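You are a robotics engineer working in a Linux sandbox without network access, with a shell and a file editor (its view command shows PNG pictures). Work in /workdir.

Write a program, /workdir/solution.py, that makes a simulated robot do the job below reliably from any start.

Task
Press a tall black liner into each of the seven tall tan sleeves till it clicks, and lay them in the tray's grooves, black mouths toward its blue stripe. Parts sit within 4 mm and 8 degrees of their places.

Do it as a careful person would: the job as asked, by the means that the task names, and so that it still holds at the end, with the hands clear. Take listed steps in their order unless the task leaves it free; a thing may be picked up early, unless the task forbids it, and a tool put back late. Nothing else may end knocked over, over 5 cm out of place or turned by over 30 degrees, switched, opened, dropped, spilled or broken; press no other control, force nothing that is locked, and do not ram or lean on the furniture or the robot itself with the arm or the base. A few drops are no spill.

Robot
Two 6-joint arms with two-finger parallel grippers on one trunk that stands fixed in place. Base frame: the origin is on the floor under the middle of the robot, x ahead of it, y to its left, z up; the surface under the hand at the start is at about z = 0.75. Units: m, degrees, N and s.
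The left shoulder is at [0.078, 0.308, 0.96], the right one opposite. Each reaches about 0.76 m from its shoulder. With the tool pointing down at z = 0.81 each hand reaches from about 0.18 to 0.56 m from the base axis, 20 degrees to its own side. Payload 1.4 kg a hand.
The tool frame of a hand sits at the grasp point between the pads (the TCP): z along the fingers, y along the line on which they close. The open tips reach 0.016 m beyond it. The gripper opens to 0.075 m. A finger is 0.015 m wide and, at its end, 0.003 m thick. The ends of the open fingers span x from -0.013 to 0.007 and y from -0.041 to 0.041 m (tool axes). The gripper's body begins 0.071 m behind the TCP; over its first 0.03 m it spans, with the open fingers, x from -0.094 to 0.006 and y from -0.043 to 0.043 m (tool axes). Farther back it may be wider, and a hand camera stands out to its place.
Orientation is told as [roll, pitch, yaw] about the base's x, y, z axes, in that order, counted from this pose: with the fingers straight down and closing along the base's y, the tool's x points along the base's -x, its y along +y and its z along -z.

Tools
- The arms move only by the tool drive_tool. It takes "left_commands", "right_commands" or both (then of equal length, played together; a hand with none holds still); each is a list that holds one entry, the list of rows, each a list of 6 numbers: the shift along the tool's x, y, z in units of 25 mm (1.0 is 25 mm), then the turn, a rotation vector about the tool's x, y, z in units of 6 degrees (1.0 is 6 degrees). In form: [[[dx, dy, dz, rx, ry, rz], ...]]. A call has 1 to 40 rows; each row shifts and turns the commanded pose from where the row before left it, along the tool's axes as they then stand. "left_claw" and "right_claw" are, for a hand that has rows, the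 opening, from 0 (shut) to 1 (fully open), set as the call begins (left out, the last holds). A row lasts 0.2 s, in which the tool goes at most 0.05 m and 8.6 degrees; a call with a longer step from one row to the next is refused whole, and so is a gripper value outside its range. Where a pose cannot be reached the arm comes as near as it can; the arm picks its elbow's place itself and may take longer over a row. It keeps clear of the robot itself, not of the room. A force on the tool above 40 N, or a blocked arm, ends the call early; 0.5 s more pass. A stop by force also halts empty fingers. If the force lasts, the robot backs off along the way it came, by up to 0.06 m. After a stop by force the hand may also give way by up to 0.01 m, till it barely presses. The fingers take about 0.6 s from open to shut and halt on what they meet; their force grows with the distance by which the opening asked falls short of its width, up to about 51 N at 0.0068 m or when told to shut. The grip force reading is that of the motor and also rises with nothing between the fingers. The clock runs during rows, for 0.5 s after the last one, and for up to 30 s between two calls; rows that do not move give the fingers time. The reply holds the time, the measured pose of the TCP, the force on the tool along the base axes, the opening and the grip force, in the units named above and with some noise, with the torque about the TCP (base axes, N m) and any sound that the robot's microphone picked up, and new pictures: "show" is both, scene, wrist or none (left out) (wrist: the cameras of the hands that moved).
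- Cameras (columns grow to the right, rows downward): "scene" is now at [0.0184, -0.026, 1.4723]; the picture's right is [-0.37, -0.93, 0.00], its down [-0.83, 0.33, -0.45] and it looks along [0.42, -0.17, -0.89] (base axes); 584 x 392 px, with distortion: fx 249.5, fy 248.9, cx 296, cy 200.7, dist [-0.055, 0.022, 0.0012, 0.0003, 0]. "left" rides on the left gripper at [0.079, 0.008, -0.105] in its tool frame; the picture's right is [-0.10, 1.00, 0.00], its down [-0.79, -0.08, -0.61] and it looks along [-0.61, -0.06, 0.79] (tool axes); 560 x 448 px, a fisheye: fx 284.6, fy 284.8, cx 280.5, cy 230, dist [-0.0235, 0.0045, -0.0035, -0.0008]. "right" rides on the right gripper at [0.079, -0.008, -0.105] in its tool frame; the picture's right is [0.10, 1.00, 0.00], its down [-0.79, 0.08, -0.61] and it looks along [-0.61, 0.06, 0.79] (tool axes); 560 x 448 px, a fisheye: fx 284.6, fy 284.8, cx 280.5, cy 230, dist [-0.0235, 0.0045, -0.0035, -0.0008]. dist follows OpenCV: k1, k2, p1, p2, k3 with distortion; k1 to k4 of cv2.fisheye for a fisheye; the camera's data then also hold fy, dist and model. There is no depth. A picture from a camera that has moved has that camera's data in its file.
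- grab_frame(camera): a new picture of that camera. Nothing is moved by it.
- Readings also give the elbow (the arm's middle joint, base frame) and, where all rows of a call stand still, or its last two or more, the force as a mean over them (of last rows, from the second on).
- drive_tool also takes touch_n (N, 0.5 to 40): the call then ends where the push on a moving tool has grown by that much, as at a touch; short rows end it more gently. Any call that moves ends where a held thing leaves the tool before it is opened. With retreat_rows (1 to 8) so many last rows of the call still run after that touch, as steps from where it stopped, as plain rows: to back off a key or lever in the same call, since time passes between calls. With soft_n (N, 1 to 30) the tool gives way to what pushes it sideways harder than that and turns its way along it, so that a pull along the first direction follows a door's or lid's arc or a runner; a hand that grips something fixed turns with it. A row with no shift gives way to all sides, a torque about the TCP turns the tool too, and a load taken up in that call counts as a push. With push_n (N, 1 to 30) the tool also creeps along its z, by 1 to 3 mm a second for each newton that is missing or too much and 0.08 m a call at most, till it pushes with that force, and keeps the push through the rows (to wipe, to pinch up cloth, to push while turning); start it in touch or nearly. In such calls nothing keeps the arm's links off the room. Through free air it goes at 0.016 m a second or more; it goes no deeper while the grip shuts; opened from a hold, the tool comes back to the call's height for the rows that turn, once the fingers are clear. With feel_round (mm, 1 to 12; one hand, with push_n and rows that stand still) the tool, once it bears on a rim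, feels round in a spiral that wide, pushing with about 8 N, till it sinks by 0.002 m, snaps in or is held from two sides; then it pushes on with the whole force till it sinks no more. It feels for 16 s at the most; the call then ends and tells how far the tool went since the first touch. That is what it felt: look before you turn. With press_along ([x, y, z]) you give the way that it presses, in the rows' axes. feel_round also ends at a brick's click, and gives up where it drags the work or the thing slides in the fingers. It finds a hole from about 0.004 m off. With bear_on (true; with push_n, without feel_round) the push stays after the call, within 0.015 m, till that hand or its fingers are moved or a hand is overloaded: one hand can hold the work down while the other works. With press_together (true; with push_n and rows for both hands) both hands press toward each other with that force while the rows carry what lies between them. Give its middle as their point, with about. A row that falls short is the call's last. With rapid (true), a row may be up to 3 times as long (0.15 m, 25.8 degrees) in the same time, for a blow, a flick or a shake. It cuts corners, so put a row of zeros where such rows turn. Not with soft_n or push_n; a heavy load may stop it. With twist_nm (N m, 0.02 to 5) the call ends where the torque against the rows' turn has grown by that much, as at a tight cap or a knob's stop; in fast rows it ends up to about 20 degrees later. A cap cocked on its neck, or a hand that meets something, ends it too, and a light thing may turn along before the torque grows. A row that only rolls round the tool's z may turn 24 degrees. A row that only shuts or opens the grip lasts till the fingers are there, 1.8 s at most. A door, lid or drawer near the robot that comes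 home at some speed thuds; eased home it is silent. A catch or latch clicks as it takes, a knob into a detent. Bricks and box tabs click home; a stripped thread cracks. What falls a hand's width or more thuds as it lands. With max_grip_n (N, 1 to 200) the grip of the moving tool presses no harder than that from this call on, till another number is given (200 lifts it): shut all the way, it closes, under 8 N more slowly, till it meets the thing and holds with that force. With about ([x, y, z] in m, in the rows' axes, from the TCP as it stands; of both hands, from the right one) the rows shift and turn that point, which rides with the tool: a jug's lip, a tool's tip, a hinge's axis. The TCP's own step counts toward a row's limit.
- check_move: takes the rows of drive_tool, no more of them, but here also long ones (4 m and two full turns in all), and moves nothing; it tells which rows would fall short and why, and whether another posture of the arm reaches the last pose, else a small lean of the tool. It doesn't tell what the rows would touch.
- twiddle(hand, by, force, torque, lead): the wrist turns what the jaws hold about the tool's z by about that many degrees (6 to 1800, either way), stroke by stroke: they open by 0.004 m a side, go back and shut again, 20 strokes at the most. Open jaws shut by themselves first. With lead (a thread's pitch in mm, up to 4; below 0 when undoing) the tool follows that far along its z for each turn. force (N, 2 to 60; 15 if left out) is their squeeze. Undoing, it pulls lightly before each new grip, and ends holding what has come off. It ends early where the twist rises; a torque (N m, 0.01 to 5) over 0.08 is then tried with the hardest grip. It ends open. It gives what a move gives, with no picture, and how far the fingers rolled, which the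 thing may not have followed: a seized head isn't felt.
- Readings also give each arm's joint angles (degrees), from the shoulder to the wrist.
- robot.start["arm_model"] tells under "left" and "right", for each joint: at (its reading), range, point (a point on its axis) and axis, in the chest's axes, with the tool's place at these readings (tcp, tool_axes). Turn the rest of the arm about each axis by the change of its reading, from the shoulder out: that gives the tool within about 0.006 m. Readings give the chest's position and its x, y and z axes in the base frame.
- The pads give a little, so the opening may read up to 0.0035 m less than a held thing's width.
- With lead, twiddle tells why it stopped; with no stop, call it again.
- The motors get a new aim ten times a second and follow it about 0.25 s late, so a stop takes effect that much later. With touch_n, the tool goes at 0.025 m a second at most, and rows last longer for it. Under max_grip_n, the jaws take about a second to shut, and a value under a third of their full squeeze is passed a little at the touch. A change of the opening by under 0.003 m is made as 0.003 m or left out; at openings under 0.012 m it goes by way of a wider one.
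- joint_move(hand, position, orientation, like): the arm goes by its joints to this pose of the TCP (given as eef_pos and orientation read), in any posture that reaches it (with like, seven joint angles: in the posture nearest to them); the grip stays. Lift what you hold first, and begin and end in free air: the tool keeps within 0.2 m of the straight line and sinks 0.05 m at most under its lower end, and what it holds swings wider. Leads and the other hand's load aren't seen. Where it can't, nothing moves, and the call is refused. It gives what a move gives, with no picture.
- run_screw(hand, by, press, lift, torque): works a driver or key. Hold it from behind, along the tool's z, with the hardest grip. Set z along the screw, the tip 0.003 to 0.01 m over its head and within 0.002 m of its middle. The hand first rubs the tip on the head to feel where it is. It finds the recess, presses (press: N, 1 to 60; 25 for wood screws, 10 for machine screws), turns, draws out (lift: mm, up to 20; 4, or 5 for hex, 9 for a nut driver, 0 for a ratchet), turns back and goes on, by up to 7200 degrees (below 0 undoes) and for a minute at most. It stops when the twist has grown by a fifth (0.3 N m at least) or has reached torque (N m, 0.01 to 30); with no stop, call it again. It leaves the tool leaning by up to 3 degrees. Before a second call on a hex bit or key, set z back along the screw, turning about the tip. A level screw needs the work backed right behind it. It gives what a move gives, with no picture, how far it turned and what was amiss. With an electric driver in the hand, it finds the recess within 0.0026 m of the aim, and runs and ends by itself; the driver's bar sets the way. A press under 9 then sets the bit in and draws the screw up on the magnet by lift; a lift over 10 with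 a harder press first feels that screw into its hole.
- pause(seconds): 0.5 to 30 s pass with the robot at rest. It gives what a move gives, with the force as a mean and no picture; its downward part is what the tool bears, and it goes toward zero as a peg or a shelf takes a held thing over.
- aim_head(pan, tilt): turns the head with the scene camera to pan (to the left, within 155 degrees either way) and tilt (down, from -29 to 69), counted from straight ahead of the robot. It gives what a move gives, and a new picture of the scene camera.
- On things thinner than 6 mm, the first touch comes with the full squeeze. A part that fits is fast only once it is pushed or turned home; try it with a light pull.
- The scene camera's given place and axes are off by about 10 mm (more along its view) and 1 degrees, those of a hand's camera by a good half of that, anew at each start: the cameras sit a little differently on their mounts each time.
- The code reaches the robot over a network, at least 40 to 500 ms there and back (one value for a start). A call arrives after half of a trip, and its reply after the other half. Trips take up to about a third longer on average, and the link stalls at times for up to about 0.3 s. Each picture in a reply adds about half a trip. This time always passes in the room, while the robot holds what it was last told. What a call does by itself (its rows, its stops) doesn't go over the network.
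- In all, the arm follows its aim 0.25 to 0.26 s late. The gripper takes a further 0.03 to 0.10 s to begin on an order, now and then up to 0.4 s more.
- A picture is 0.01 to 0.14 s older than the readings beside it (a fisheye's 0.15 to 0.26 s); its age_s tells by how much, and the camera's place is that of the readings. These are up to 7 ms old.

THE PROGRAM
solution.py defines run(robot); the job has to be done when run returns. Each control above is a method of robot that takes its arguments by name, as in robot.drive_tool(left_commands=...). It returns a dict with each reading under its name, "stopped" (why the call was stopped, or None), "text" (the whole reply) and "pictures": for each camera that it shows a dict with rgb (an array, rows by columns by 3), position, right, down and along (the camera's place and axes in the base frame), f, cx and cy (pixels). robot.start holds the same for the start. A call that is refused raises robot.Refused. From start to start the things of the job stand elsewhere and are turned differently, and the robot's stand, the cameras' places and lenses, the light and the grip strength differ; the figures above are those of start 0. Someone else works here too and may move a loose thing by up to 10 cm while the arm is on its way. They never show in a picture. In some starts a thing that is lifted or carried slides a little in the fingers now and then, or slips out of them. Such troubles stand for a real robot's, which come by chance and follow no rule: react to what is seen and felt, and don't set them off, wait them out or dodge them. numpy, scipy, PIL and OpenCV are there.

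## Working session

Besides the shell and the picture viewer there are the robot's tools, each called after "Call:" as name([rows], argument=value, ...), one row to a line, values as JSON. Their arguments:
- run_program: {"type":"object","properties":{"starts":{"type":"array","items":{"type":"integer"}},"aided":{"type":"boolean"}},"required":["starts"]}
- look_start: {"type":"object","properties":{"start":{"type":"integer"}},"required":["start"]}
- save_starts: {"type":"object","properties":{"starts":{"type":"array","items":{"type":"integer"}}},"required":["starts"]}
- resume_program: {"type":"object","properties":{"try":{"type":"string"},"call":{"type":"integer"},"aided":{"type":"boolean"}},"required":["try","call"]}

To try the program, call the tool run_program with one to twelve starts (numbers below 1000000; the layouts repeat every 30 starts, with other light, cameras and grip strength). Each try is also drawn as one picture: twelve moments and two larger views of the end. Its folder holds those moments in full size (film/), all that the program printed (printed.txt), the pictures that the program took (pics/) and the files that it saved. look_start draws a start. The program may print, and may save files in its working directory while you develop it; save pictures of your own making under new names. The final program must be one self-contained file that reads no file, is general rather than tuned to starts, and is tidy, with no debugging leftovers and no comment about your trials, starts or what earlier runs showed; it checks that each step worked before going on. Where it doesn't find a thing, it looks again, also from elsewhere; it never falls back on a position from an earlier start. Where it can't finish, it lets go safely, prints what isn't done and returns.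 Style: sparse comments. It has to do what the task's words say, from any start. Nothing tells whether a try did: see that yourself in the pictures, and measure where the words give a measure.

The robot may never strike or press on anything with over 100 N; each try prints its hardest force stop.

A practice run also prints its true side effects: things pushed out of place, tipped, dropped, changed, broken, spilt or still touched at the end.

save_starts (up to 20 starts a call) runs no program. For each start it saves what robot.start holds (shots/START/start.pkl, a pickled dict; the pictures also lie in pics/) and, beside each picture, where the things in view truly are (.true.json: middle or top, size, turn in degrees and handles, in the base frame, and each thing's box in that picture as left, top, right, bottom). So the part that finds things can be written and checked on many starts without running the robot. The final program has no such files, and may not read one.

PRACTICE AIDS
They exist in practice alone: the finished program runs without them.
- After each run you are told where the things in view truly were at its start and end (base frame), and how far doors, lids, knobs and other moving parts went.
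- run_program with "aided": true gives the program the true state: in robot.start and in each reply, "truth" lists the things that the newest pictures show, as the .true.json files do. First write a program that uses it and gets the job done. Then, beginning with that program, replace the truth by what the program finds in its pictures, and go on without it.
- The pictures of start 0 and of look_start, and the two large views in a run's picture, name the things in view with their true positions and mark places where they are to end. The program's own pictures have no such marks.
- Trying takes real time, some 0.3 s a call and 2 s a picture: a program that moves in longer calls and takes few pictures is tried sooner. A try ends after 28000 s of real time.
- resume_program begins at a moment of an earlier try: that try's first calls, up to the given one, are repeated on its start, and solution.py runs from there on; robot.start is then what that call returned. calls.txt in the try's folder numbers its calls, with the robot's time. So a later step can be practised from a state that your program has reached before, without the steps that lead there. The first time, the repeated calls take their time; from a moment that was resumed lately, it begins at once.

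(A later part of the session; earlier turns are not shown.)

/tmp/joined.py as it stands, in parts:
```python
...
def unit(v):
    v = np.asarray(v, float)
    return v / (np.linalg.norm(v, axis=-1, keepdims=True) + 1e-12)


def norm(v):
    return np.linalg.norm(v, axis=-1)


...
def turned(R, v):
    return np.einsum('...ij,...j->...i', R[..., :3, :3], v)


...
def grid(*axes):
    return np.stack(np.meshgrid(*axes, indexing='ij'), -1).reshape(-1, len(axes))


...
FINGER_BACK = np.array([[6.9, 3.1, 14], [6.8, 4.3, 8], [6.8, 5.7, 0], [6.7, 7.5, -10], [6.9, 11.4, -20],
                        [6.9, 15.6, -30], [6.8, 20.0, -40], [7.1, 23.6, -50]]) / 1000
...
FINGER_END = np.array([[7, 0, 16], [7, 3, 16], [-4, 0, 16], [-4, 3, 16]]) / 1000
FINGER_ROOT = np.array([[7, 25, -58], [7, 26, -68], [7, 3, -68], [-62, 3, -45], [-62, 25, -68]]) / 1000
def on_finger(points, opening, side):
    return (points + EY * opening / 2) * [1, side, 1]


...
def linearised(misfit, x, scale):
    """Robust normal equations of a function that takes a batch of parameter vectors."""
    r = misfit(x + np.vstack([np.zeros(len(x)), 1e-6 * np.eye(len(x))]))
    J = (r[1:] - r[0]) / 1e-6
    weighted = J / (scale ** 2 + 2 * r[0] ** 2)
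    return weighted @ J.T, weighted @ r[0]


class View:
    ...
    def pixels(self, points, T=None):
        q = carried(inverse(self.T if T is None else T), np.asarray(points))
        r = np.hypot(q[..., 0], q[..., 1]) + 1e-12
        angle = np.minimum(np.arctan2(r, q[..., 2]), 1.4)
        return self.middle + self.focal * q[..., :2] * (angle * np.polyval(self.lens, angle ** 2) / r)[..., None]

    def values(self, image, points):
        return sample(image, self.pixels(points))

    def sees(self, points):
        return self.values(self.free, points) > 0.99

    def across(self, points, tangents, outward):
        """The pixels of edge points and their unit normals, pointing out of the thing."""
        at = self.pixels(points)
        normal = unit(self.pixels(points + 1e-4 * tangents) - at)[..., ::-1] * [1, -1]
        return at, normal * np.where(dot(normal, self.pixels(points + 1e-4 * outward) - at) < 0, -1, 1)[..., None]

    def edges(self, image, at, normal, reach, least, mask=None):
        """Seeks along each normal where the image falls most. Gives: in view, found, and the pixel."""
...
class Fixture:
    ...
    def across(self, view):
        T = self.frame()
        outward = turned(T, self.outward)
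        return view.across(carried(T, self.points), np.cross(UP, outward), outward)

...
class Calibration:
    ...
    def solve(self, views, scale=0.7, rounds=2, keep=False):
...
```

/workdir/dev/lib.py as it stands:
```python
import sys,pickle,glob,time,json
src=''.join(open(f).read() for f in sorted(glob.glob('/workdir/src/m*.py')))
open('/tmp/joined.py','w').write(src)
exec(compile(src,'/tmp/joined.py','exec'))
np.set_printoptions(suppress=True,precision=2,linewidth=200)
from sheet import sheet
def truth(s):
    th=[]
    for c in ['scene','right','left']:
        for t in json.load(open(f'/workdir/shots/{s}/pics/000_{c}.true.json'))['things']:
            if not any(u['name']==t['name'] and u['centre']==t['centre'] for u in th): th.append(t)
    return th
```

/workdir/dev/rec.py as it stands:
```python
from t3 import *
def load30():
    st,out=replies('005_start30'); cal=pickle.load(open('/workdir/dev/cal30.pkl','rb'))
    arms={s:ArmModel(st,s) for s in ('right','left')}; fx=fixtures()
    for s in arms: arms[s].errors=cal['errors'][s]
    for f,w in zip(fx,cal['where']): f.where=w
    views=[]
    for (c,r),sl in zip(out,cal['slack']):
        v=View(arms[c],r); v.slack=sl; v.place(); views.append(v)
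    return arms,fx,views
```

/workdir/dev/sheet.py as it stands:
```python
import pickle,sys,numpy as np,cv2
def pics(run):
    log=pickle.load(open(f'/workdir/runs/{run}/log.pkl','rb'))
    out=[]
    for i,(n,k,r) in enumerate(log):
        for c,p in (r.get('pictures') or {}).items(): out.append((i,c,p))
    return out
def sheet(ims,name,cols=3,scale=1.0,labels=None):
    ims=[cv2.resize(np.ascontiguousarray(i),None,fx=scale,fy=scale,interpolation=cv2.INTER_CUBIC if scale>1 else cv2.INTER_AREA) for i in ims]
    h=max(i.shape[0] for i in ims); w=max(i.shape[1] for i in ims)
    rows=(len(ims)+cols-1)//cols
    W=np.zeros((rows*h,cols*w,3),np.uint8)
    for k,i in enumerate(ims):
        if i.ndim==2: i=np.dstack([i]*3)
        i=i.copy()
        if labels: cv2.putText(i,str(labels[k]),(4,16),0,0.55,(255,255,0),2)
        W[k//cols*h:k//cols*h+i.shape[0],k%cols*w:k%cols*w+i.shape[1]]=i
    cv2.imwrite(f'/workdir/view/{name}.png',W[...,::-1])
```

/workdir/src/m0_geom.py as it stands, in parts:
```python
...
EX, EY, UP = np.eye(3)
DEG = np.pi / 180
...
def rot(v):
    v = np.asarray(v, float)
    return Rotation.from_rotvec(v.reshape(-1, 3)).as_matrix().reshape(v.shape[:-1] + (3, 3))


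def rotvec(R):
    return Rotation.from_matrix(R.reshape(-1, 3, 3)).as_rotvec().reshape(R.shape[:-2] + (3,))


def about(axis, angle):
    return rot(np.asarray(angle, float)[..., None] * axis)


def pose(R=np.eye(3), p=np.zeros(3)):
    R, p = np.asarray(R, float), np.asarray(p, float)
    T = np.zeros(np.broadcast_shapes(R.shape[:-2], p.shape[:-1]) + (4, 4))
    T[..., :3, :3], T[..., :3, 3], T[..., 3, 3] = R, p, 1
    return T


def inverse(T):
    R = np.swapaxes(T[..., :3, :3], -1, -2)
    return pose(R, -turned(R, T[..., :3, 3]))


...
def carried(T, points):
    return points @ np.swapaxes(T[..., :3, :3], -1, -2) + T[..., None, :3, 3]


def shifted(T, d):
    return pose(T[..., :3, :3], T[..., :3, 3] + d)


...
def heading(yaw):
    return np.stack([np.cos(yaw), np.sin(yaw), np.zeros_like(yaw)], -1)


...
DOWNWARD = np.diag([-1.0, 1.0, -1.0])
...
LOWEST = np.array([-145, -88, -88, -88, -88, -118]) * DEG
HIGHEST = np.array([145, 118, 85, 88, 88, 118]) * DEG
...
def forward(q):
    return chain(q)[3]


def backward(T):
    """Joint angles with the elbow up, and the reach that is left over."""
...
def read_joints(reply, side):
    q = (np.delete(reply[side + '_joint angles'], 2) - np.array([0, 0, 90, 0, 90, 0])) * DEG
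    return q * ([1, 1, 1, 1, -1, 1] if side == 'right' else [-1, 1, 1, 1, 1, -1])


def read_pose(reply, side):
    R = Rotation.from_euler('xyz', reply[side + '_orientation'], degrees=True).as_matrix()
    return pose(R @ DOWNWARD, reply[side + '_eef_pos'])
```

View /workdir/view/a.png

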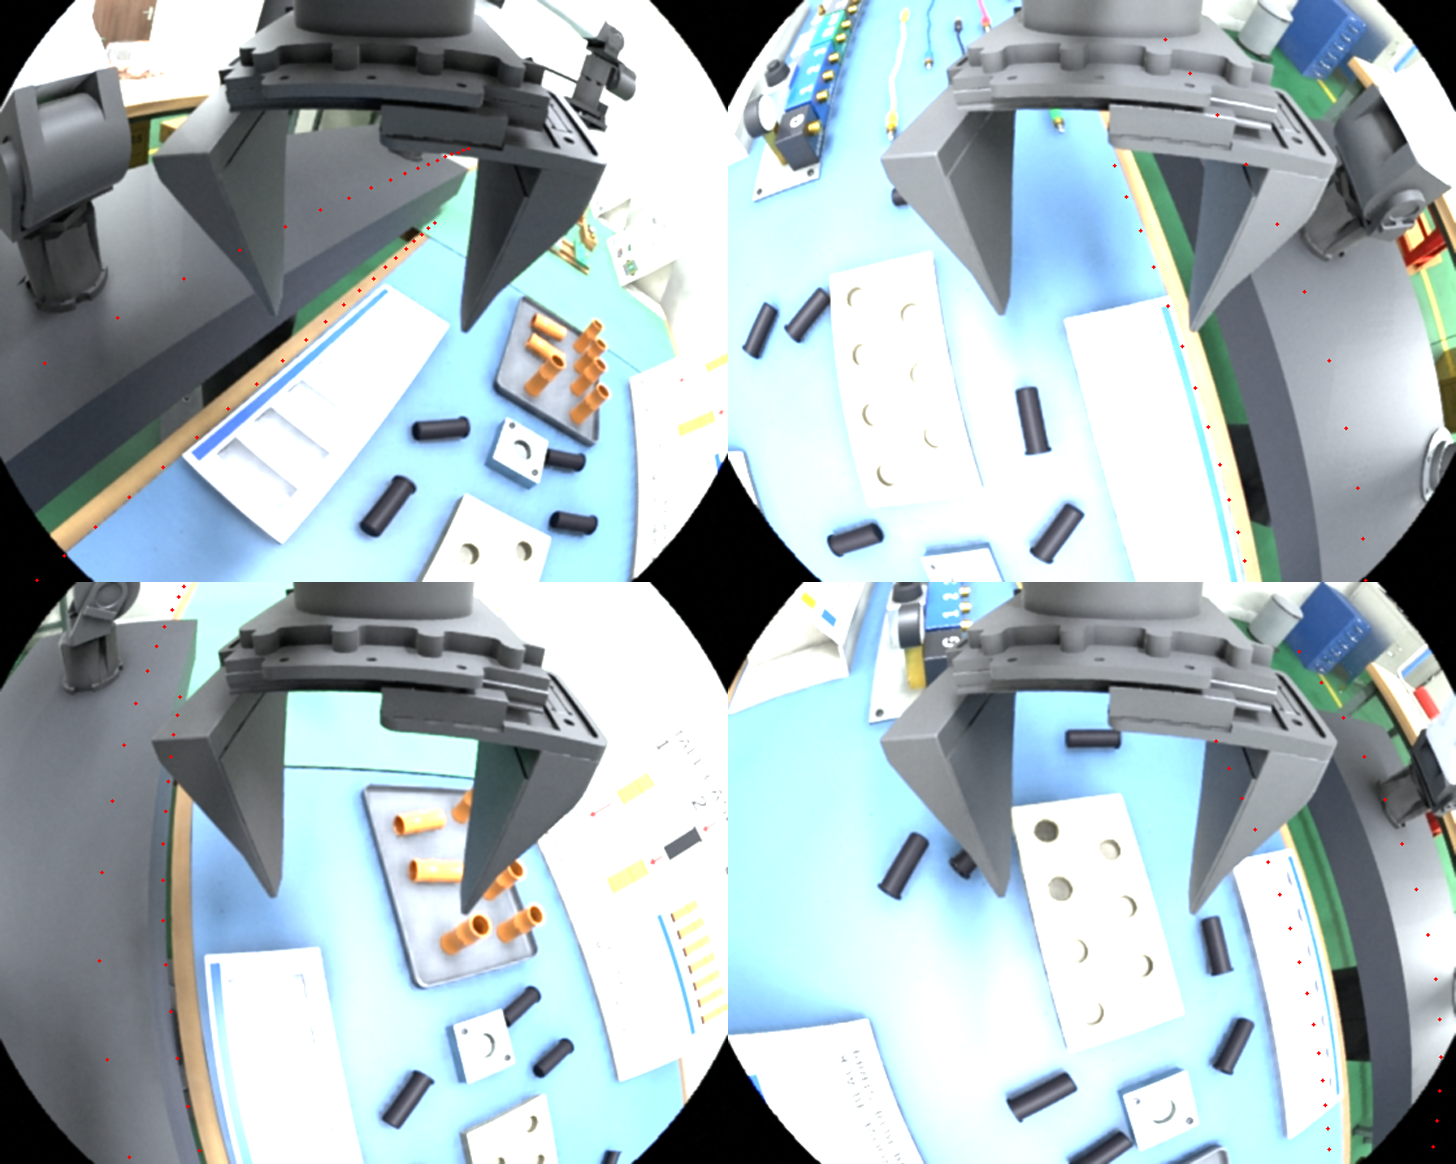

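```bash
cd /workdir/dev; cat > t6.py <<'EOF'
from rec import *
arms,fx,views=load30()
def edge_score(P,d,img,c=15):
    s=0;n=0
    for v in views:
        ok=v.sees(P+d)&v.sees(P-d)
        if ok.sum()<3: continue
        s+=(v.values(img(v),P+d)-v.values(img(v),P-d))[ok].clip(-c,c).sum(); n+=ok.sum()
    return s/max(n,1)
ys=np.linspace(-.2,.2,9)
r=[(round(edge_score(np.stack([x+0*ys,ys,z+0*ys],1),np.array([-.001,0,.001]),lambda v:v.red),2),round(x,3),round(z,3)) for x in np.arange(.155,.18,.002) for z in np.arange(.845,.87,.002)]
print(sorted(r)[-3:])
for v in views: v.g=v.rgb[...,1]
r=[(round(edge_score(np.stack([x+0*ys,ys,z+0*ys],1),np.array([.001,0,-.001]),lambda v:v.g),2),round(x,3),round(z,3)) for x in np.arange(.15,.18,.003) for z in np.arange(.7,.82,.005)]
print(sorted(r)[-3:])
for s in range(30):
    tr=truth(s); t=[t for t in tr if 'tray' in t['name']][0]
    gx=t['centre'][0]+GROOVES*np.cos(t['yaw']*DEG)
    li=[t['centre'] for t in tr if 'liner'==t['name'][-5:]]
    print(s,t['centre'][:2],t['yaw'],'groove x %.3f..%.3f'%(gx.min(),gx.max()),'liner xmin %.3f'%min(l[0] for l in li))
EOF
python t6.py
cat > e5.py <<'EOF'
def run(robot):
    def probe(side, R, p0, d, n=30):
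        T0 = read_pose(robot.start, side); T1 = pose(R @ DOWNWARD, p0)
        E = inverse(T0) @ T1
        rows = [list(np.r_[E[:3, 3] / .025, rotvec(E[:3, :3]) / (6 * DEG)])] + n * [list(np.r_[T1[:3, :3].T @ d / .025, 0, 0, 0])]
        r = robot.check_move(**{side + '_commands': [rows]})
        print(side, np.round(rotvec(R) / DEG), p0, r['text'][:420].replace('\n', ' | '))
        return r
    r = probe('right', np.eye(3), [.3, -.05, .775], np.array([-.005, 0, 0]))
    print({k: v for k, v in r.items() if k != 'text'})
    probe('right', about(EY, -30 * DEG), [.36, -.05, .775], np.array([-.005, 0, 0]))
    probe('right', about(EY, -10 * DEG), [.33, -.05, .775], np.array([-.005, 0, 0]))
    probe('right', about(EY, 15 * DEG), [.3, -.05, .775], np.array([-.005, 0, 0]))
    probe('right', about(UP, 90 * DEG), [.3, -.05, .775], np.array([-.005, 0, 0]))
    probe('right', about(UP, 160 * DEG), [.35, .05, .775], np.array([-.005, 0, 0]))
    probe('right', np.eye(3), [.15, -.05, .95], np.array([0, 0, -.005]))
    probe('right', np.eye(3), [.3, .2, .95], np.array([0, .006, 0]))
EOF
cat ../src/m0_geom.py e5.py > ../solution.py
```

```text
[(np.float64(4.68), np.float64(0.163), np.float64(0.855)), (np.float64(4.83), np.float64(0.171), np.float64(0.861)), (np.float64(5.15), np.float64(0.169), np.float64(0.859))]
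[(np.float64(9.02), np.float64(0.168), np.float64(0.75)), (np.float64(9.04), np.float64(0.168), np.float64(0.755)), (np.float64(9.08), np.float64(0.165), np.float64(0.75))]
0 [0.238, -0.129] -91.0 groove x 0.236..0.240 liner xmin 0.333
1 [0.284, -0.041] -87.0 groove x 0.277..0.291 liner xmin 0.241
2 [0.264, 0.067] -95.0 groove x 0.252..0.276 liner xmin 0.221
3 [0.335, -0.14] -90.0 groove x 0.335..0.335 liner xmin 0.249
4 [0.258, 0.014] 104.0 groove x 0.226..0.290 liner xmin 0.402
5 [0.276, 0.02] -89.0 groove x 0.274..0.278 liner xmin 0.312
6 [0.347, 0.013] -86.0 groove x 0.338..0.356 liner xmin 0.353
7 [0.203, -0.029] -83.0 groove x 0.187..0.219 liner xmin 0.297
8 [0.249, -0.072] -86.0 groove x 0.240..0.258 liner xmin 0.281
9 [0.335, -0.14] -90.0 groove x 0.335..0.335 liner xmin 0.246
10 [0.341, 0.05] -85.0 groove x 0.329..0.353 liner xmin 0.417
11 [0.256, 0.001] 79.0 groove x 0.231..0.281 liner xmin 0.236
12 [0.34, -0.086] -92.0 groove x 0.335..0.345 liner xmin 0.241
13 [0.362, -0.037] 92.0 groove x 0.357..0.367 liner xmin 0.391
14 [0.303, 0.027] 106.0 groove x 0.267..0.339 liner xmin 0.293
15 [0.288, -0.086] -101.0 groove x 0.263..0.313 liner xmin 0.408
16 [0.335, -0.14] -90.0 groove x 0.335..0.335 liner xmin 0.243
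17 [0.291, 0.025] 88.0 groove x 0.286..0.296 liner xmin 0.209
18 [0.261, 0.013] -92.0 groove x 0.256..0.266 liner xmin 0.261
19 [0.358, 0.086] -89.0 groove x 0.356..0.360 liner xmin 0.347
20 [0.323, -0.007] -85.0 groove x 0.311..0.335 liner xmin 0.357
21 [0.326, 0.103] -87.0 groove x 0.319..0.333 liner xmin 0.267
22 [0.283, 0.049] -81.0 groove x 0.262..0.304 liner xmin 0.408
23 [0.287, -0.013] -90.0 groove x 0.287..0.287 liner xmin 0.198
24 [0.313, -0.056] -87.0 groove x 0.306..0.320 liner xmin 0.348
25 [0.285, 0.141] -91.0 groove x 0.283..0.287 liner xmin 0.292
26 [0.314, -0.138] -90.0 groove x 0.314..0.314 liner xmin 0.326
27 [0.223, -0.099] 85.0 groove x 0.211..0.235 liner xmin 0.204
28 [0.267, -0.06] 89.0 groove x 0.265..0.269 liner xmin 0.274
29 [0.285, -0.04] -90.0 groove x 0.285..0.285 liner xmin 0.191
```

Call:
run_program(starts=[0], aided=true)

```text
start 0: the program ran to its end; ended at 2 s after 8 calls; force stops 0; side effects: none; picture: runs/008_start0/film.png
truly, at the start (base frame, m): striped grooved tray middle [0.238, -0.129, 0.756], turned -91.0 degrees; tall tan sleeve middle [0.503, 0.184, 0.783], turned -89.0 degrees; tall tan sleeve middle [0.507, 0.13, 0.783], turned -89.0 degrees; tall tan sleeve middle [0.503, 0.076, 0.783], turned -89.0 degrees; tall tan sleeve middle [0.507, 0.022, 0.783], turned -89.0 degrees; tall tan sleeve middle [0.429, 0.022, 0.783], turned -89.0 degrees; tall tan sleeve middle [0.431, 0.165, 0.766], turned -80.0 degrees; tall tan sleeve middle [0.432, 0.101, 0.766], turned -95.0 degrees; tall black liner middle [0.491, -0.065, 0.76], turned -79.0 degrees; tall black liner middle [0.34, -0.117, 0.761], turned -140.0 degrees; tall black liner middle [0.523, -0.35, 0.76], turned -53.0 degrees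; tall black liner middle [0.59, -0.346, 0.761], turned -127.0 degrees; tall black liner middle [0.333, -0.219, 0.761], turned -95.0 degrees; tall black liner middle [0.522, -0.139, 0.761], turned -167.0 degrees; tall black liner middle [0.395, -0.449, 0.761], turned -4.0 degrees; liner rack middle [0.44, -0.275, 0.758], turned -90.0 degrees
truly, at the end (base frame, m): striped grooved tray middle [0.238, -0.129, 0.756], turned -91.0 degrees; tall tan sleeve middle [0.503, 0.184, 0.783], turned -89.0 degrees; tall tan sleeve middle [0.507, 0.13, 0.783], turned -89.0 degrees; tall tan sleeve middle [0.503, 0.076, 0.783], turned -89.0 degrees; tall tan sleeve middle [0.507, 0.022, 0.783], turned -89.0 degrees; tall tan sleeve middle [0.429, 0.022, 0.783], turned -89.0 degrees; tall tan sleeve middle [0.431, 0.165, 0.766], turned -80.0 degrees; tall tan sleeve middle [0.432, 0.101, 0.766], turned -95.0 degrees; tall black liner middle [0.491, -0.065, 0.76], turned -79.0 degrees; tall black liner middle [0.34, -0.117, 0.761], turned -140.0 degrees; tall black liner middle [0.523, -0.35, 0.76], turned -53.0 degrees; tall black liner middle [0.59, -0.346, 0.761], turned -127.0 degrees; tall black liner middle [0.333, -0.219, 0.761], turned -95.0 degrees; tall black liner middle [0.522, -0.139, 0.761], turned -167.0 degrees; tall black liner middle [0.395, -0.449, 0.761], turned -4.0 degrees; liner rack middle [0.44, -0.275, 0.758], turned -90.0 degrees
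], 'yaw': -95.0, 'tilt': 88, 'foot_top_z': [0.748, 0.773]}, {'name': 'tall black liner', 'centre': [0.522, -0.139, 0.761], 'size': [0.023, 0.023, 0.055], 'yaw': -167.0, 'tilt': 88, 'foot_top_z': [0.748, 0.773]}, {'name': 'tall black liner', 'centre': [0.395, -0.449, 0.761], 'size': [0.023, 0.023, 0.055], 'yaw': -4.0, 'tilt': 88, 'foot_top_z': [0.748, 0.773]}, {'name': 'liner rack', 'centre': [0.44, -0.275, 0.758], 'size': [0.208, 0.104, 0.016], 'yaw': -90.0, 'tilt': 0, 'foot_top_z': [0.75, 0.766]}], 'pictures': {}}
right [  0. -30.   0.] [0.36, -0.05, 0.775] right hand would fall short: row 11, 12, 13, 14, 15, 16, 17, 18, 19, 20, 21, 22, 23, 24, 25, 26, 27, 28, 29, 30, 31 (row 11: the arm would meet the robot's body; short by 0.004 m and 0.0 degrees; no clear posture reaches the last pose from here; it does with the tool turned by [0.0, 30.0, 0.0] degrees about the base axes)
right [  0. -10.   0.] [0.33, -0.05, 0.775] right hand would fall short: row 31 (row 31: the arm would meet the robot's body; short by 0.004 m and 0.0 degrees; no clear posture reaches the last pose from here; it does with the tool turned by [-10.0, 11.0, -2.0] degrees about the base axes)
right [ 0. 15.  0.] [0.3, -0.05, 0.775] right hand would fall short: row 29, 30, 31 (row 29: the arm would meet the robot's body; short by 0.005 m and 0.0 degrees; no clear posture reaches the last pose from here)
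right [ 0.  0. 90.] [0.3, -0.05, 0.775] right hand would fall short: row 16, 17, 18, 19, 20, 21, 22, 23, 24, 25, 26, 27, 28, 29, 30, 31 (row 16: the arm would meet the robot's body; short by 0.003 m and 0.0 degrees; no clear posture reaches the last pose from here)
right [  0.   0. 160.] [0.35, 0.05, 0.775] right hand would fall short: row 17, 18, 19, 20, 21, 22, 23, 24, 25, 26, 27, 28, 29, 30, 31 (row 17: the arm would meet the robot's body; short by 0.004 m and 0.0 degrees; no clear posture reaches the last pose from here)
right [0. 0. 0.] [0.15, -0.05, 0.95] right hand would fall short: row 17, 18, 19, 20, 21, 22, 23, 24, 25, 26, 27, 28, 29, 30, 31 (row 17: the arm would meet the robot's body; short by 0.006 m and 0.0 degrees; no clear posture reaches the last pose from here)
right [0. 0. 0.] [0.3, 0.2, 0.95] right hand would fall short: row 1, 2, 3, 4, 5, 6, 7, 8, 9, 10, 11, 12, 13, 14, 15, 16, 17, 18, 19, 20, 21, 22, 23, 24, 25, 26, 27, 28, 29, 30, 31 (row 1: joint 4 at its end (1 is at the shoulder); short by 0.141 m and 0.0 degrees; no clear posture reaches the last pose from here)
```

```bash
cd /workdir/dev; head -c 700 ../runs/008_start0/printed.txt; echo; cat > e5.py <<'EOF'
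import pickle, re
def run(robot):
    rng = np.random.default_rng(0); out = []
    side = 'right'; shoulder = pose(p=[.06, -.3, .96])
    def ok(T):
        q, spare = backward(inverse(shoulder) @ T)
        return (spare > .005) & np.all((q > LOWEST + .03) & (q < HIGHEST - .03), -1)
    def probe(T1, d, n=36):
        T0 = read_pose(robot.start, side)
        q0 = read_joints(robot.start, side); q1, _ = backward(inverse(shoulder) @ T1)
        path = [T0] + [shoulder @ forward(q0 + t * (q1 - q0)) for t in (.25, .5, .75, 1)]
        rows = []
        for A, B in zip(path, path[1:]):
            E = inverse(A) @ B; rows.append(list(np.r_[E[:3, 3] / .025, rotvec(E[:3, :3]) / (6 * DEG)]))
        rows += n * [list(np.r_[T1[:3, :3].T @ d / .025, 0, 0, 0])]
        r = robot.check_move(**{side + '_commands': [rows]})
        out.append((T1, d, r['text']))
    while len(out) < 260:
        tilt = rng.uniform(0, 55) * DEG; az = rng.uniform(-np.pi, np.pi)
        R = rot(tilt * heading(az)) @ about(UP, rng.uniform(-np.pi, np.pi)) @ DOWNWARD
        T1 = pose(R, [.37, rng.uniform(-.15, .15), rng.choice([.775, .775, .8, .83])])
        if ok(np.array([shifted(T1, [-.006 * k, 0, 0]) for k in range(0, 37, 4)])).all(): probe(T1, np.array([-.006, 0, 0]))
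    while len(out) < 420:
        tilt = rng.uniform(0, 85) * DEG; az = rng.uniform(-np.pi, np.pi)
        R = rot(tilt * heading(az)) @ about(UP, rng.uniform(-np.pi, np.pi)) @ DOWNWARD
        T1 = pose(R, [.13, rng.uniform(.03, .12), 1.02])
        if (carried(T1, np.array([[-.094, 0, -.06], [.086, 0, -.114], [0, 0, -.16]]))[:, 0] > .14).any(): continue
        if ok(np.array([shifted(T1, [0, 0, -.004 * k]) for k in range(0, 37, 4)])).all(): probe(T1, np.array([0, 0, -.004]))
        elif rng.random() < .002: out.append(None)
    pickle.dump(out, open('probes.pkl', 'wb'))
EOF
cat ../src/m0_geom.py e5.py > ../solution.py
```

```text
right [0. 0. 0.] [0.3, -0.05, 0.775] right hand would fall short: row 28, 29, 30, 31 (row 28: the arm would meet the robot's body; short by 0.006 m and 0.0 degrees; no clear posture reaches the last pose from here)
{'stopped': None, 'right hand would fall short': "row 28, 29, 30, 31 (row 28: the arm would meet the robot's body; short by 0.006 m and 0.0 degrees; no clear posture reaches the last pose from here)", 'truth': [{'name': 'striped grooved tray', 'centre': [0.238, -0.129, 0.756], 'size': [0.33, 0.1, 0.012], 'yaw': -91.0, 'tilt': 0, 'foot_top_z': [0.75, 0.762]}, {'name': 'tall tan sleeve', 'centre': [0.503, 0.184, 0.783], 'size': [0.023, 0.023, 0.058], 'yaw': -89.0, 'tilt': 0, 'foot_t
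```

Call:
run_program(starts=[0], aided=true)

```text
start 0: the program ran to its end; ended at 113 s after 419 calls; force stops 0; side effects: none; picture: runs/009_start0/film.png
truly, at the start (base frame, m): striped grooved tray middle [0.238, -0.129, 0.756], turned -91.0 degrees; tall tan sleeve middle [0.503, 0.184, 0.783], turned -89.0 degrees; tall tan sleeve middle [0.507, 0.13, 0.783], turned -89.0 degrees; tall tan sleeve middle [0.503, 0.076, 0.783], turned -89.0 degrees; tall tan sleeve middle [0.507, 0.022, 0.783], turned -89.0 degrees; tall tan sleeve middle [0.429, 0.022, 0.783], turned -89.0 degrees; tall tan sleeve middle [0.431, 0.165, 0.766], turned -80.0 degrees; tall tan sleeve middle [0.432, 0.101, 0.766], turned -95.0 degrees; tall black liner middle [0.491, -0.065, 0.76], turned -79.0 degrees; tall black liner middle [0.34, -0.117, 0.761], turned -140.0 degrees; tall black liner middle [0.523, -0.35, 0.76], turned -53.0 degrees; tall black liner middle [0.59, -0.346, 0.761], turned -127.0 degrees; tall black liner middle [0.333, -0.219, 0.761], turned -95.0 degrees; tall black liner middle [0.522, -0.139, 0.761], turned -167.0 degrees; tall black liner middle [0.395, -0.449, 0.761], turned -4.0 degrees; liner rack middle [0.44, -0.275, 0.758], turned -90.0 degrees
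truly, at the end (base frame, m): striped grooved tray middle [0.238, -0.129, 0.756], turned -91.0 degrees; tall tan sleeve middle [0.503, 0.184, 0.783], turned -89.0 degrees; tall tan sleeve middle [0.507, 0.13, 0.783], turned -89.0 degrees; tall tan sleeve middle [0.503, 0.076, 0.783], turned -89.0 degrees; tall tan sleeve middle [0.507, 0.022, 0.783], turned -89.0 degrees; tall tan sleeve middle [0.429, 0.022, 0.783], turned -89.0 degrees; tall tan sleeve middle [0.431, 0.165, 0.766], turned -80.0 degrees; tall tan sleeve middle [0.432, 0.101, 0.766], turned -95.0 degrees; tall black liner middle [0.491, -0.065, 0.76], turned -79.0 degrees; tall black liner middle [0.34, -0.117, 0.761], turned -140.0 degrees; tall black liner middle [0.523, -0.35, 0.76], turned -53.0 degrees; tall black liner middle [0.59, -0.346, 0.761], turned -127.0 degrees; tall black liner middle [0.333, -0.219, 0.761], turned -95.0 degrees; tall black liner middle [0.522, -0.139, 0.761], turned -167.0 degrees; tall black liner middle [0.395, -0.449, 0.761], turned -4.0 degrees; liner rack middle [0.44, -0.275, 0.758], turned -90.0 degrees
```

```bash
cd /workdir/dev; cat > t7.py <<'EOF'
from lib import *
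import re
out=[o for o in pickle.load(open('../runs/009_start0/probes.pkl','rb')) if o]
lim=[]
for T,d,text in out:
    m=re.search(r"\(row (\d+): ([^;]*); short by ([\d.]+) m and ([\d.]+)",text)
    if not m: continue
    k=int(m[1])
    if k<=5 or 'body' not in m[2]: continue
    lim.append((shifted(T,d*(k-5)),d))
print(len(out),len(lim),sum(d[2]!=0 for _,d in lim))
pickle.dump(lim,open('lim.pkl','wb'))
def line(a,b,n): return np.linspace(a,b,n)
op=.075
P={}
back=np.array([[-4,3,16],[-10,4,10],[-19,5.7,0],[-29,7.5,-10],[-38,11,-20],[-46,16,-30],[-62,19,-38],[-80,22,-45],[-96,23,-50]])/1e3
f=np.vstack([FINGER_END,FINGER_BACK,FINGER_ROOT[:2],back]); P['finger']=np.c_[np.vstack([on_finger(f,op,s) for s in (-1,1)]),np.zeros(2*len(f))]
b=grid([-.094,-.045,.008],[-.043,.043],[-.066,-.087]); P['body']=np.c_[b,np.zeros(len(b))]
P['block']=np.c_[grid([-.095],[-.02,.02],[-.105]),np.zeros(2)]
P['motor']=np.array([[-.044,0,-.105,.03],[-.044,0,-.125,.03]])
P['wrist']=np.array([[-.044,0,-.166,.04]])
P['cam']=np.array([[.086,-.008,-.114,.014]])
P['stalk']=np.array([[x,-.008,-.115,.005] for x in (.0,.02,.04,.06)])
def sd(p):
    d=np.stack([p[:,0]-.167,np.abs(p[:,2]-.805)-.055],1); return norm(np.maximum(d,0))+np.minimum(d.max(1),0)
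res={}
for T,d in lim:
    ds={k:(sd(carried(T,v[:,:3]))-v[:,3]) for k,v in P.items()}
    k=min(ds,key=lambda k:ds[k].min()); 
    res.setdefault((k,'x' if d[0] else 'z', int(ds[k].argmin())%len(f) if k=='finger' else 0),[]).append(ds[k].min()*1e3)
for k in sorted(res): print(k,len(res[k]),np.percentile(res[k],[0,10,50,90,100]))
print(len(f),f*1e3)
EOF
python t7.py | head -40
```

```text
419 316 56
('block', 'x', 0) 5 [-6.11 -5.88 -5.33 -2.51 -2.23]
('body', 'x', 0) 10 [-5.06 -4.62  0.4   1.74  5.97]
('cam', 'x', 0) 32 [-10.48  -4.16   1.22   4.91   6.03]
('cam', 'z', 0) 13 [-9.65 -6.83 -2.88  0.93  1.36]
('finger', 'x', 0) 1 [-4.16 -4.16 -4.16 -4.16 -4.16]
('finger', 'x', 1) 29 [-13.21  -9.28  -3.45  -0.68   0.73]
('finger', 'x', 3) 1 [-2.55 -2.55 -2.55 -2.55 -2.55]
('finger', 'x', 5) 2 [-10.09  -9.36  -6.45  -3.54  -2.81]
('finger', 'x', 6) 1 [-6.03 -6.03 -6.03 -6.03 -6.03]
('finger', 'x', 7) 4 [-15.28 -11.74  -3.32  -1.95  -1.44]
('finger', 'x', 8) 9 [-12.83  -5.51  -1.99  -1.11   0.77]
('finger', 'x', 9) 13 [-4.29 -3.87 -2.13 -0.16  0.82]
('finger', 'x', 10) 5 [-3.12 -2.71 -1.5   1.33  1.38]
('finger', 'x', 11) 23 [-6.28 -5.63 -3.42 -0.9   1.26]
('finger', 'x', 12) 11 [-5.5  -4.62 -2.41 -0.15  1.92]
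('finger', 'x', 13) 40 [-11.29  -7.88  -4.82  -2.7   -0.26]
('finger', 'x', 16) 1 [-3.23 -3.23 -3.23 -3.23 -3.23]
('finger', 'x', 17) 2 [2.69 2.7  2.75 2.8  2.82]
('finger', 'x', 18) 5 [-4.27 -4.14 -1.   -0.9  -0.88]
('finger', 'x', 19) 2 [-1.37 -1.18 -0.4   0.38  0.57]
('finger', 'x', 20) 4 [-3.36 -2.99 -0.99  0.39  0.49]
('finger', 'x', 21) 3 [-5.17 -5.03 -4.44 -0.46  0.54]
('finger', 'x', 22) 38 [-6.46 -4.92 -2.07  2.37  6.35]
('finger', 'z', 1) 42 [ -4.04  -2.34  -0.53   0.96 113.92]
('finger', 'z', 3) 1 [-0.07 -0.07 -0.07 -0.07 -0.07]
('motor', 'x', 0) 2 [-5.06 -4.61 -2.81 -1.01 -0.56]
('wrist', 'x', 0) 17 [-14.43 -13.63 -11.02  -4.78  -4.49]
23 [[  7.    0.   16. ]
 [  7.    3.   16. ]
 [ -4.    0.   16. ]
 [ -4.    3.   16. ]
 [  6.9   3.1  14. ]
 [  6.8   4.3   8. ]
 [  6.8   5.7   0. ]
 [  6.7   7.5 -10. ]
 [  6.9  11.4 -20. ]
 [  6.9  15.6 -30. ]
 [  6.8  20.  -40. ]
 [  7.1  23.6 -50. ]
```

```bash
cd /workdir/dev; cat > t8.py <<'EOF'
from rec import *
arms,fx,views=load30()
tr=truth(30)
# close-up crops of parts
ims=[]
for name in ('sleeve','black liner'):
  c=[]
  for t in tr:
    if name not in t['name']: continue
    p=np.array(t['centre']); p=about(UP,-1.16*DEG)@(p-[.44,-.275,0])+[.4412,-.282,0]
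    for v in views:
        if v.sees(p+grid([-.02,.02],[-.02,.02],[0])).all(): c.append((norm(v.T[:3,3]-p),v,p))
  c.sort(key=lambda x:x[0])
  for d,v,p in c[:30:3]:
    u=v.pixels(p[None])[0]; im=cv2.getRectSubPix(v.rgb.astype(np.uint8),(100,100),tuple(map(float,u)))
    ims.append(np.clip(im[::-1,::-1]*1.3,0,255).astype(np.uint8))
sheet(ims,'a',5,3)
EOF
python t8.py
```

```text
(no output)
```

View /workdir/view/a.png

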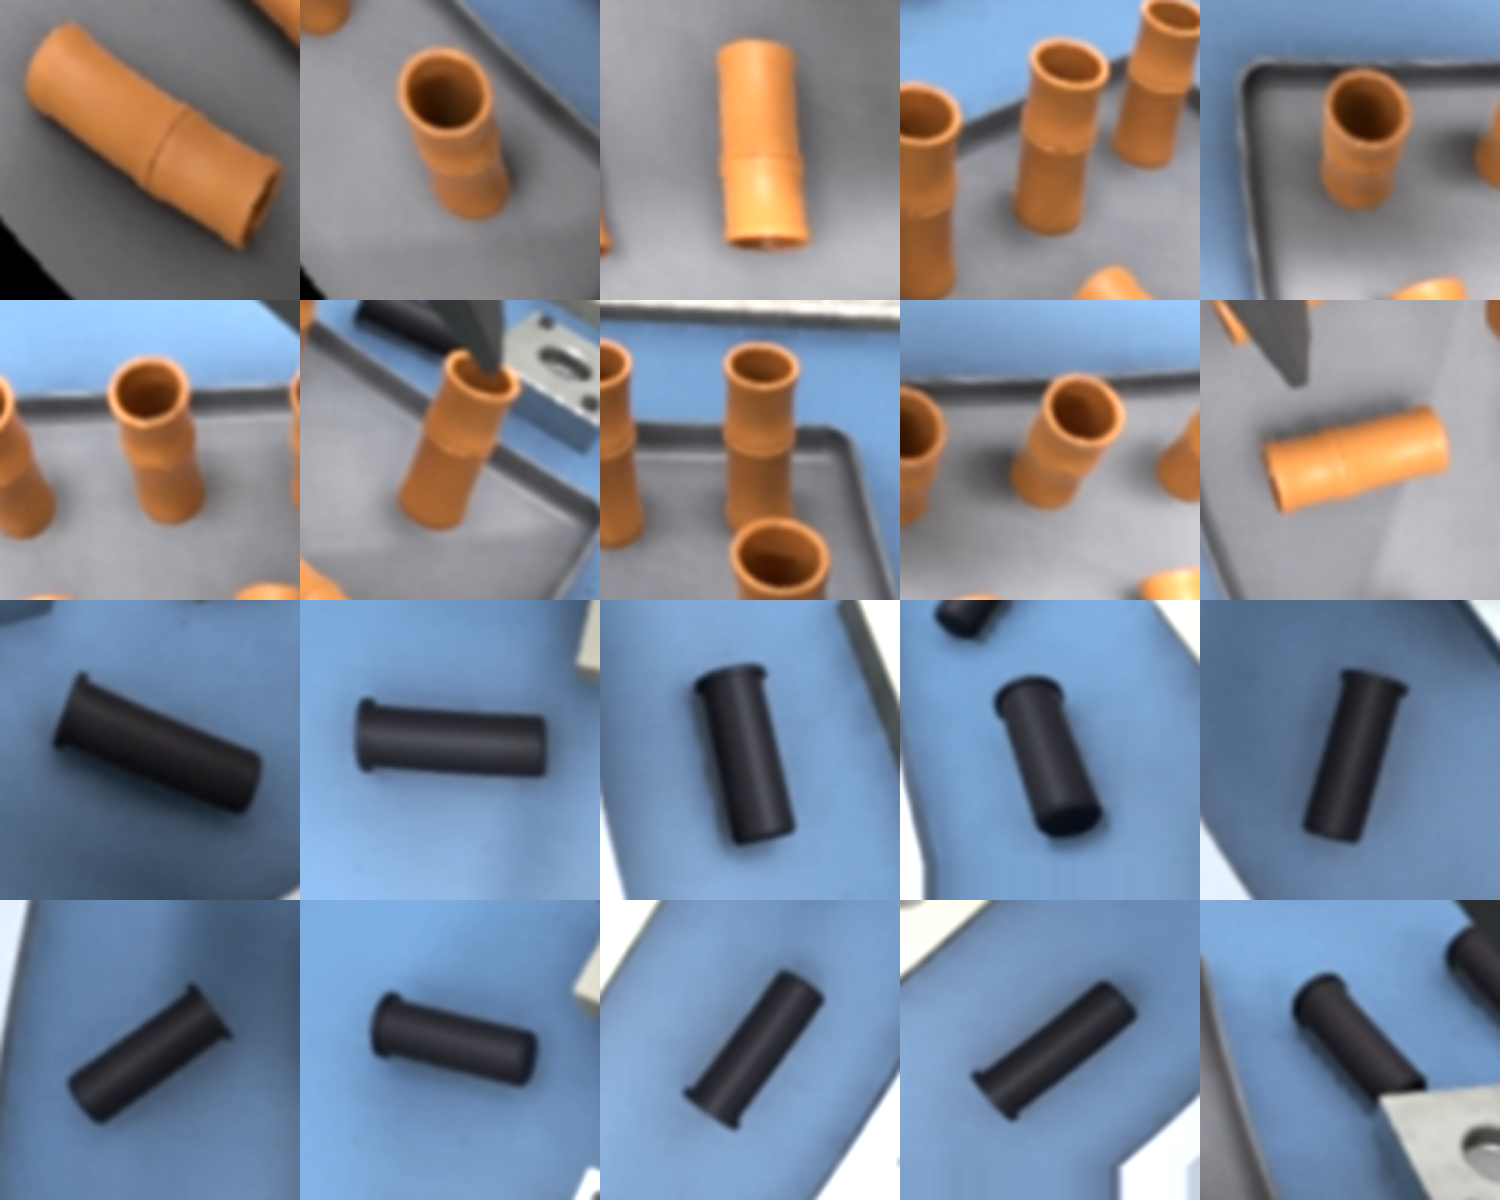

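```bash
cd /workdir; cat > src/m2_parts.py <<'EOF'


# ---------------------------------------------------------------- the parts

class Shape:
    """A solid of revolution. Stations are (place along the axis toward the mouth, radius) in mm."""

    def __init__(self, name, closed_end, sides, mouth, waist):
        self.name, self.waist = name, waist / 1000
        self.ends, self.sides = np.array([closed_end, mouth]) / 1000, np.array(sides) / 1000
        self.half, self.radius = self.ends[1, 0], self.ends[1, 1]

    def outline(self, centre, axis, eye):
        """Points of the silhouette as seen from eye, with their tangents and outward directions."""
        centre, axis = centre[..., None, :], axis[..., None, :]
        ahead = dot(eye - centre, axis)[..., None]
        aside = eye - centre - ahead * axis
        toward = unit(aside)
        sideways = np.cross(axis, toward)
        arc = np.array([-56, -28, 0, 28, 56]) * DEG
        side = np.repeat([-1, 1], len(self.sides))[:, None]
        s, r = np.tile(self.sides, (2, 1)).T[..., None]
        lean = np.minimum(r / norm(aside)[..., None], 0.9)
        radial = side * np.sqrt(1 - lean ** 2) * sideways + lean * toward
        pieces = [(centre + s * axis + r * radial, axis + 0 * radial, radial)]
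        for s, r in self.ends:
            radial = np.sin(arc)[:, None] * sideways - np.sign(s * (ahead - s)) * np.cos(arc)[:, None] * toward
            pieces.append((centre + s * axis + r * radial, np.cross(axis, radial), radial + np.sign(s) * axis))
        return [np.concatenate(p, -2) for p in zip(*pieces)]

    def contrast(self, view):
        return -view.light if self is LINER else view.warmth

    def likeness(self, view):
        if self is LINER:
            level = np.median(view.light[view.free > 0])
            return np.clip(2.4 - 4 * view.light / level, 0, 1) * np.clip(2.6 + 7 * view.warmth / (view.light + 10), 0, 1)
        return np.clip(4 * view.warmth / (view.red + 20) - 0.7, 0, 1)


BAMBOO = [(-25, 11.2), (-19, 10.9), (-13, 10.8), (-7, 10.8), (-1, 11), (12, 11), (18, 10.9), (24, 11.1)]
SLEEVE = Shape('sleeve', (-28.8, 11.1), BAMBOO, (29, 11.5), 10.8)
LINER = Shape('liner', (-27.2, 8.8), [(s, 9.3) for s in range(-23, 20, 6)], (27.2, 11.5), 9.3)
CASE = Shape('case', (-29.5, 11.1), BAMBOO, (29.5, 11.5), 10.8)

FREE = np.array([0.02, 0.02, 0.004, 0.15, 0.15, 0.5])


class Part:
    """axis points to the mouth."""

    def __init__(self, shape, centre, axis):
        self.shape, self.centre, self.axis = shape, np.array(centre, float), unit(axis)

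    def moved(self, T):
        return Part(self.shape, turned(T, self.centre) + T[:3, 3], turned(T, self.axis))

    def at(self, along):
        return self.centre + along * self.axis

    def distance(self, points):
        d = points - self.centre
        along = d @ self.axis
        return outside(np.abs(along) - self.shape.half, np.sqrt(np.abs(dot(d, d) - along ** 2)) - self.shape.radius)

    def marks(self, view, reach, hidden):
        points, tangents, outward = self.shape.outline(self.centre, self.axis, view.T[:3, 3])
        at, normal = view.across(points, tangents, outward)
        seen, found, pixel = view.edges(self.shape.contrast(view), at, normal, reach, 4)
        seen &= ~hidden(view, points)
        return seen, found & seen, pixel, normal, dot(pixel - at, normal)

    def fit(self, views, hidden, doubt=FREE, axes=np.eye(3), reaches=(0.005, 0.003, 0.0015)):
        """Fits the silhouettes. doubt tells how far it may shift along and turn about the given axes.
        Gives the share of the outline that is in view and the share of that which lies on edges."""
        centre, axis, x = self.centre, self.axis, np.zeros(6)

        def placed(x):
            return centre + x[..., :3] @ axes.T, turned(rot(x[..., 3:] @ axes.T), axis)

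        scales = [v.focal[0] / norm(v.T[:3, 3] - centre) for v in views]
        for reach in reaches:
            marks = [self.marks(v, max(2, round(reach * s)), hidden) for v, s in zip(views, scales)]

            def misfit(x):
                return np.hstack([dot(v.pixels(self.shape.outline(*placed(x), v.T[:3, 3])[0][:, found]) - pixel[found],
                                      normal[found]) / max(1, reach * s / 2)
                                  for v, s, (_, found, pixel, normal, _) in zip(views, scales, marks)])
            for _ in range(2):
                H, g = linearised(misfit, x, 0.7)
                x = x - np.linalg.solve(H + np.diag(doubt ** -2), g + x / doubt ** 2)
            self.centre, self.axis = placed(x)
        seen, good = 0, 0
        for view, scale in zip(views, scales):
            visible, found, _, _, off = self.marks(view, 3, hidden)
            seen, good = seen + visible, good + (found & (np.abs(off) < 0.7 + 0.0004 * scale))
        return np.mean(seen > 0), good.sum() / max(seen.sum(), 1)


def outside(*gaps):
    """Signed distance from a box or a cylinder, given the distances beyond its faces."""
    return np.sqrt(sum(np.maximum(g, 0) ** 2 for g in gaps)) + np.minimum(np.maximum.reduce(gaps), 0)
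EOF
cd dev; cat > t9.py <<'EOF'
from rec import *
arms,fx,views=load30()
tr=truth(30)
nohide=lambda v,p:np.zeros(len(p),bool)
def conv(p): return about(UP,-1.16*DEG)@(np.array(p)-[.44,-.275,0])+[.4412,-.282,0]
R={SLEEVE:[],LINER:[]}
for t in tr:
    sh=SLEEVE if 'sleeve' in t['name'] else LINER if 'black liner' in t['name'] else None
    if not sh: continue
    c=conv(t['centre'])
    vs=sorted([v for v in views if v.sees(c+grid([-.03,.03],[-.03,.03],[0,.03])).all()],key=lambda v:norm(v.T[:3,3]-c))[:10]
    best=None
    for ax in ([UP] if t['tilt']<5 else heading(np.arange(0,360,20)*DEG)):
        p=Part(sh,c,ax); q=p.fit(vs,nohide)
        if best is None or q[1]>best[0][1]: best=q,p
    q,p=best
    if sh is SLEEVE and p.axis[0]>.5: p.axis*=-1
    q=p.fit(vs,nohide)
    print(sh.name,np.round(q,2),(p.centre-c)*1e3,p.centre[2],p.axis,t['yaw'],round(norm(vs[0].T[:3,3]-c),2))
    for v in vs:
        seen,found,pix,n,off=p.marks(v,3,nohide)
        R[sh].append(np.where(found,off*norm(v.T[:3,3]-c)/v.focal[0]*1e3,np.nan))
for sh in R:
    m=np.nanmedian(R[sh],0); k=len(sh.sides)
    print(sh.name,(m[:k]+m[k:2*k])/2,m[2*k:2*k+5],m[2*k+5:]); print(np.nanstd(R[sh],0))
EOF
time python t9.py
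```

```text
sleeve [1.   0.92] [ 0.32 -3.1   2.48] 0.7854780917377406 [ 0.01 -0.    1.  ] -89.0 0.27
sleeve [1.   0.98] [-0.48 -2.97  2.7 ] 0.7857020633815628 [ 0.01 -0.01  1.  ] -89.0 0.24
sleeve [1.   0.98] [-0.22 -2.94  2.91] 0.7859060837243316 [ 0.   -0.01  1.  ] -89.0 0.27
sleeve [1.   0.96] [-0.69 -3.14  2.42] 0.785420356653208 [ 0. -0.  1.] -89.0 0.28
sleeve [1.   0.95] [-0.74 -2.53  2.22] 0.7852172396604848 [ 0.01 -0.01  1.  ] -89.0 0.22
sleeve [1. 1.] [ 1.44 -2.29  1.34] 0.7673403775262154 [-0.99 -0.14 -0.01] -80.0 0.26
sleeve [1.   0.99] [ 0.61 -2.78  1.48] 0.767475671621683 [-0.99  0.12 -0.01] -95.0 0.24
liner [1.   0.89] [-0.63 -3.17  1.74] 0.7617375807117407 [0.96 0.28 0.02] -79.0 0.28
liner [1. 1.] [-0.71 -2.56  0.17] 0.7611711297057748 [0.78 0.63 0.04] -140.0 0.24
liner [1.   0.88] [-2.18 -2.77  0.49] 0.760493327279648 [0.82 0.57 0.  ] -53.0 0.36
liner [1.   0.85] [-2.86 -3.11  0.4 ] 0.7613996360813884 [0.65 0.76 0.  ] -127.0 0.4
liner [1. 1.] [-1.65 -1.67 -0.3 ] 0.7607046588638586 [0.11 0.99 0.04] -95.0 0.27
liner [1. 1.] [-0.71 -2.76  0.66] 0.7616617540648005 [0.98 0.2  0.03] -167.0 0.26
liner [1. 1.] [-2.54 -2.42 -0.88] 0.760117205945697 [-0.99  0.12  0.06] -4.0 0.35
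sleeve [0.43 0.27 0.14 0.02 0.13 0.34 0.13 0.61] [ 0.11  0.03  0.01 -0.02  0.15] [-0.01  0.08 -0.01  0.03  0.01]
[0.38 0.35 0.39 0.43 0.33 0.39 0.38 0.38 0.47 0.53 0.38 0.42 0.54 0.53 0.5  0.6  0.37 0.36 0.37 0.45 0.42 0.38 0.4  0.41 0.46 0.56]
liner [0.17 0.2  0.2  0.2  0.18 0.17 0.19 0.22] [-0.13 -0.02  0.08 -0.   -0.24] [-0.17  0.    0.09 -0.04 -0.21]
[1.09 0.91 1.1  0.76 0.86 0.6  0.81 0.93 0.39 0.41 0.36 0.37 0.37 0.37 0.42 0.39 1.2  1.02 0.61 0.65 0.36 0.35 0.41 0.43 0.47 0.45]
real	0m8.952s
user	0m8.051s
sys	0m0.808s
```

```bash
cd /workdir/dev; python -c "
from lib import *
for s in (0,30,1,31,2,32):
    print(s,[(t['name'][-6:],t['centre'],t['yaw'],t['foot_top_z']) for t in truth(s) if 'tray' in t['name'] or 'rack' in t['name']],[(t['centre'],t['foot_top_z']) for t in truth(s) if 'sleeve' in t['name']][:1])
"
```

```text
0 [('d tray', [0.238, -0.129, 0.756], -91.0, [0.75, 0.762]), ('r rack', [0.44, -0.275, 0.758], -90.0, [0.75, 0.766])] [([0.503, 0.184, 0.783], [0.754, 0.812])]
30 [('d tray', [0.238, -0.129, 0.756], -91.0, [0.75, 0.762]), ('r rack', [0.44, -0.275, 0.758], -90.0, [0.75, 0.766])] [([0.503, 0.184, 0.783], [0.754, 0.812])]
1 [('d tray', [0.284, -0.041, 0.756], -87.0, [0.75, 0.762]), ('r rack', [0.44, -0.325, 0.758], -90.0, [0.75, 0.766])] [([0.496, 0.133, 0.783], [0.754, 0.812])]
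31 [('d tray', [0.284, -0.041, 0.756], -87.0, [0.75, 0.762]), ('e tray', [0.454, 0.05, 0.758], -87.0, [0.75, 0.766])] [([0.496, 0.133, 0.783], [0.754, 0.812])]
2 [('d tray', [0.264, 0.067, 0.756], -95.0, [0.75, 0.762]), ('r rack', [0.44, -0.175, 0.758], -90.0, [0.75, 0.766])] [([0.501, 0.286, 0.783], [0.754, 0.812])]
32 [('d tray', [0.264, 0.067, 0.756], -95.0, [0.75, 0.762]), ('r rack', [0.44, -0.175, 0.758], -90.0, [0.75, 0.766])] [([0.501, 0.286, 0.783], [0.754, 0.812])]
```

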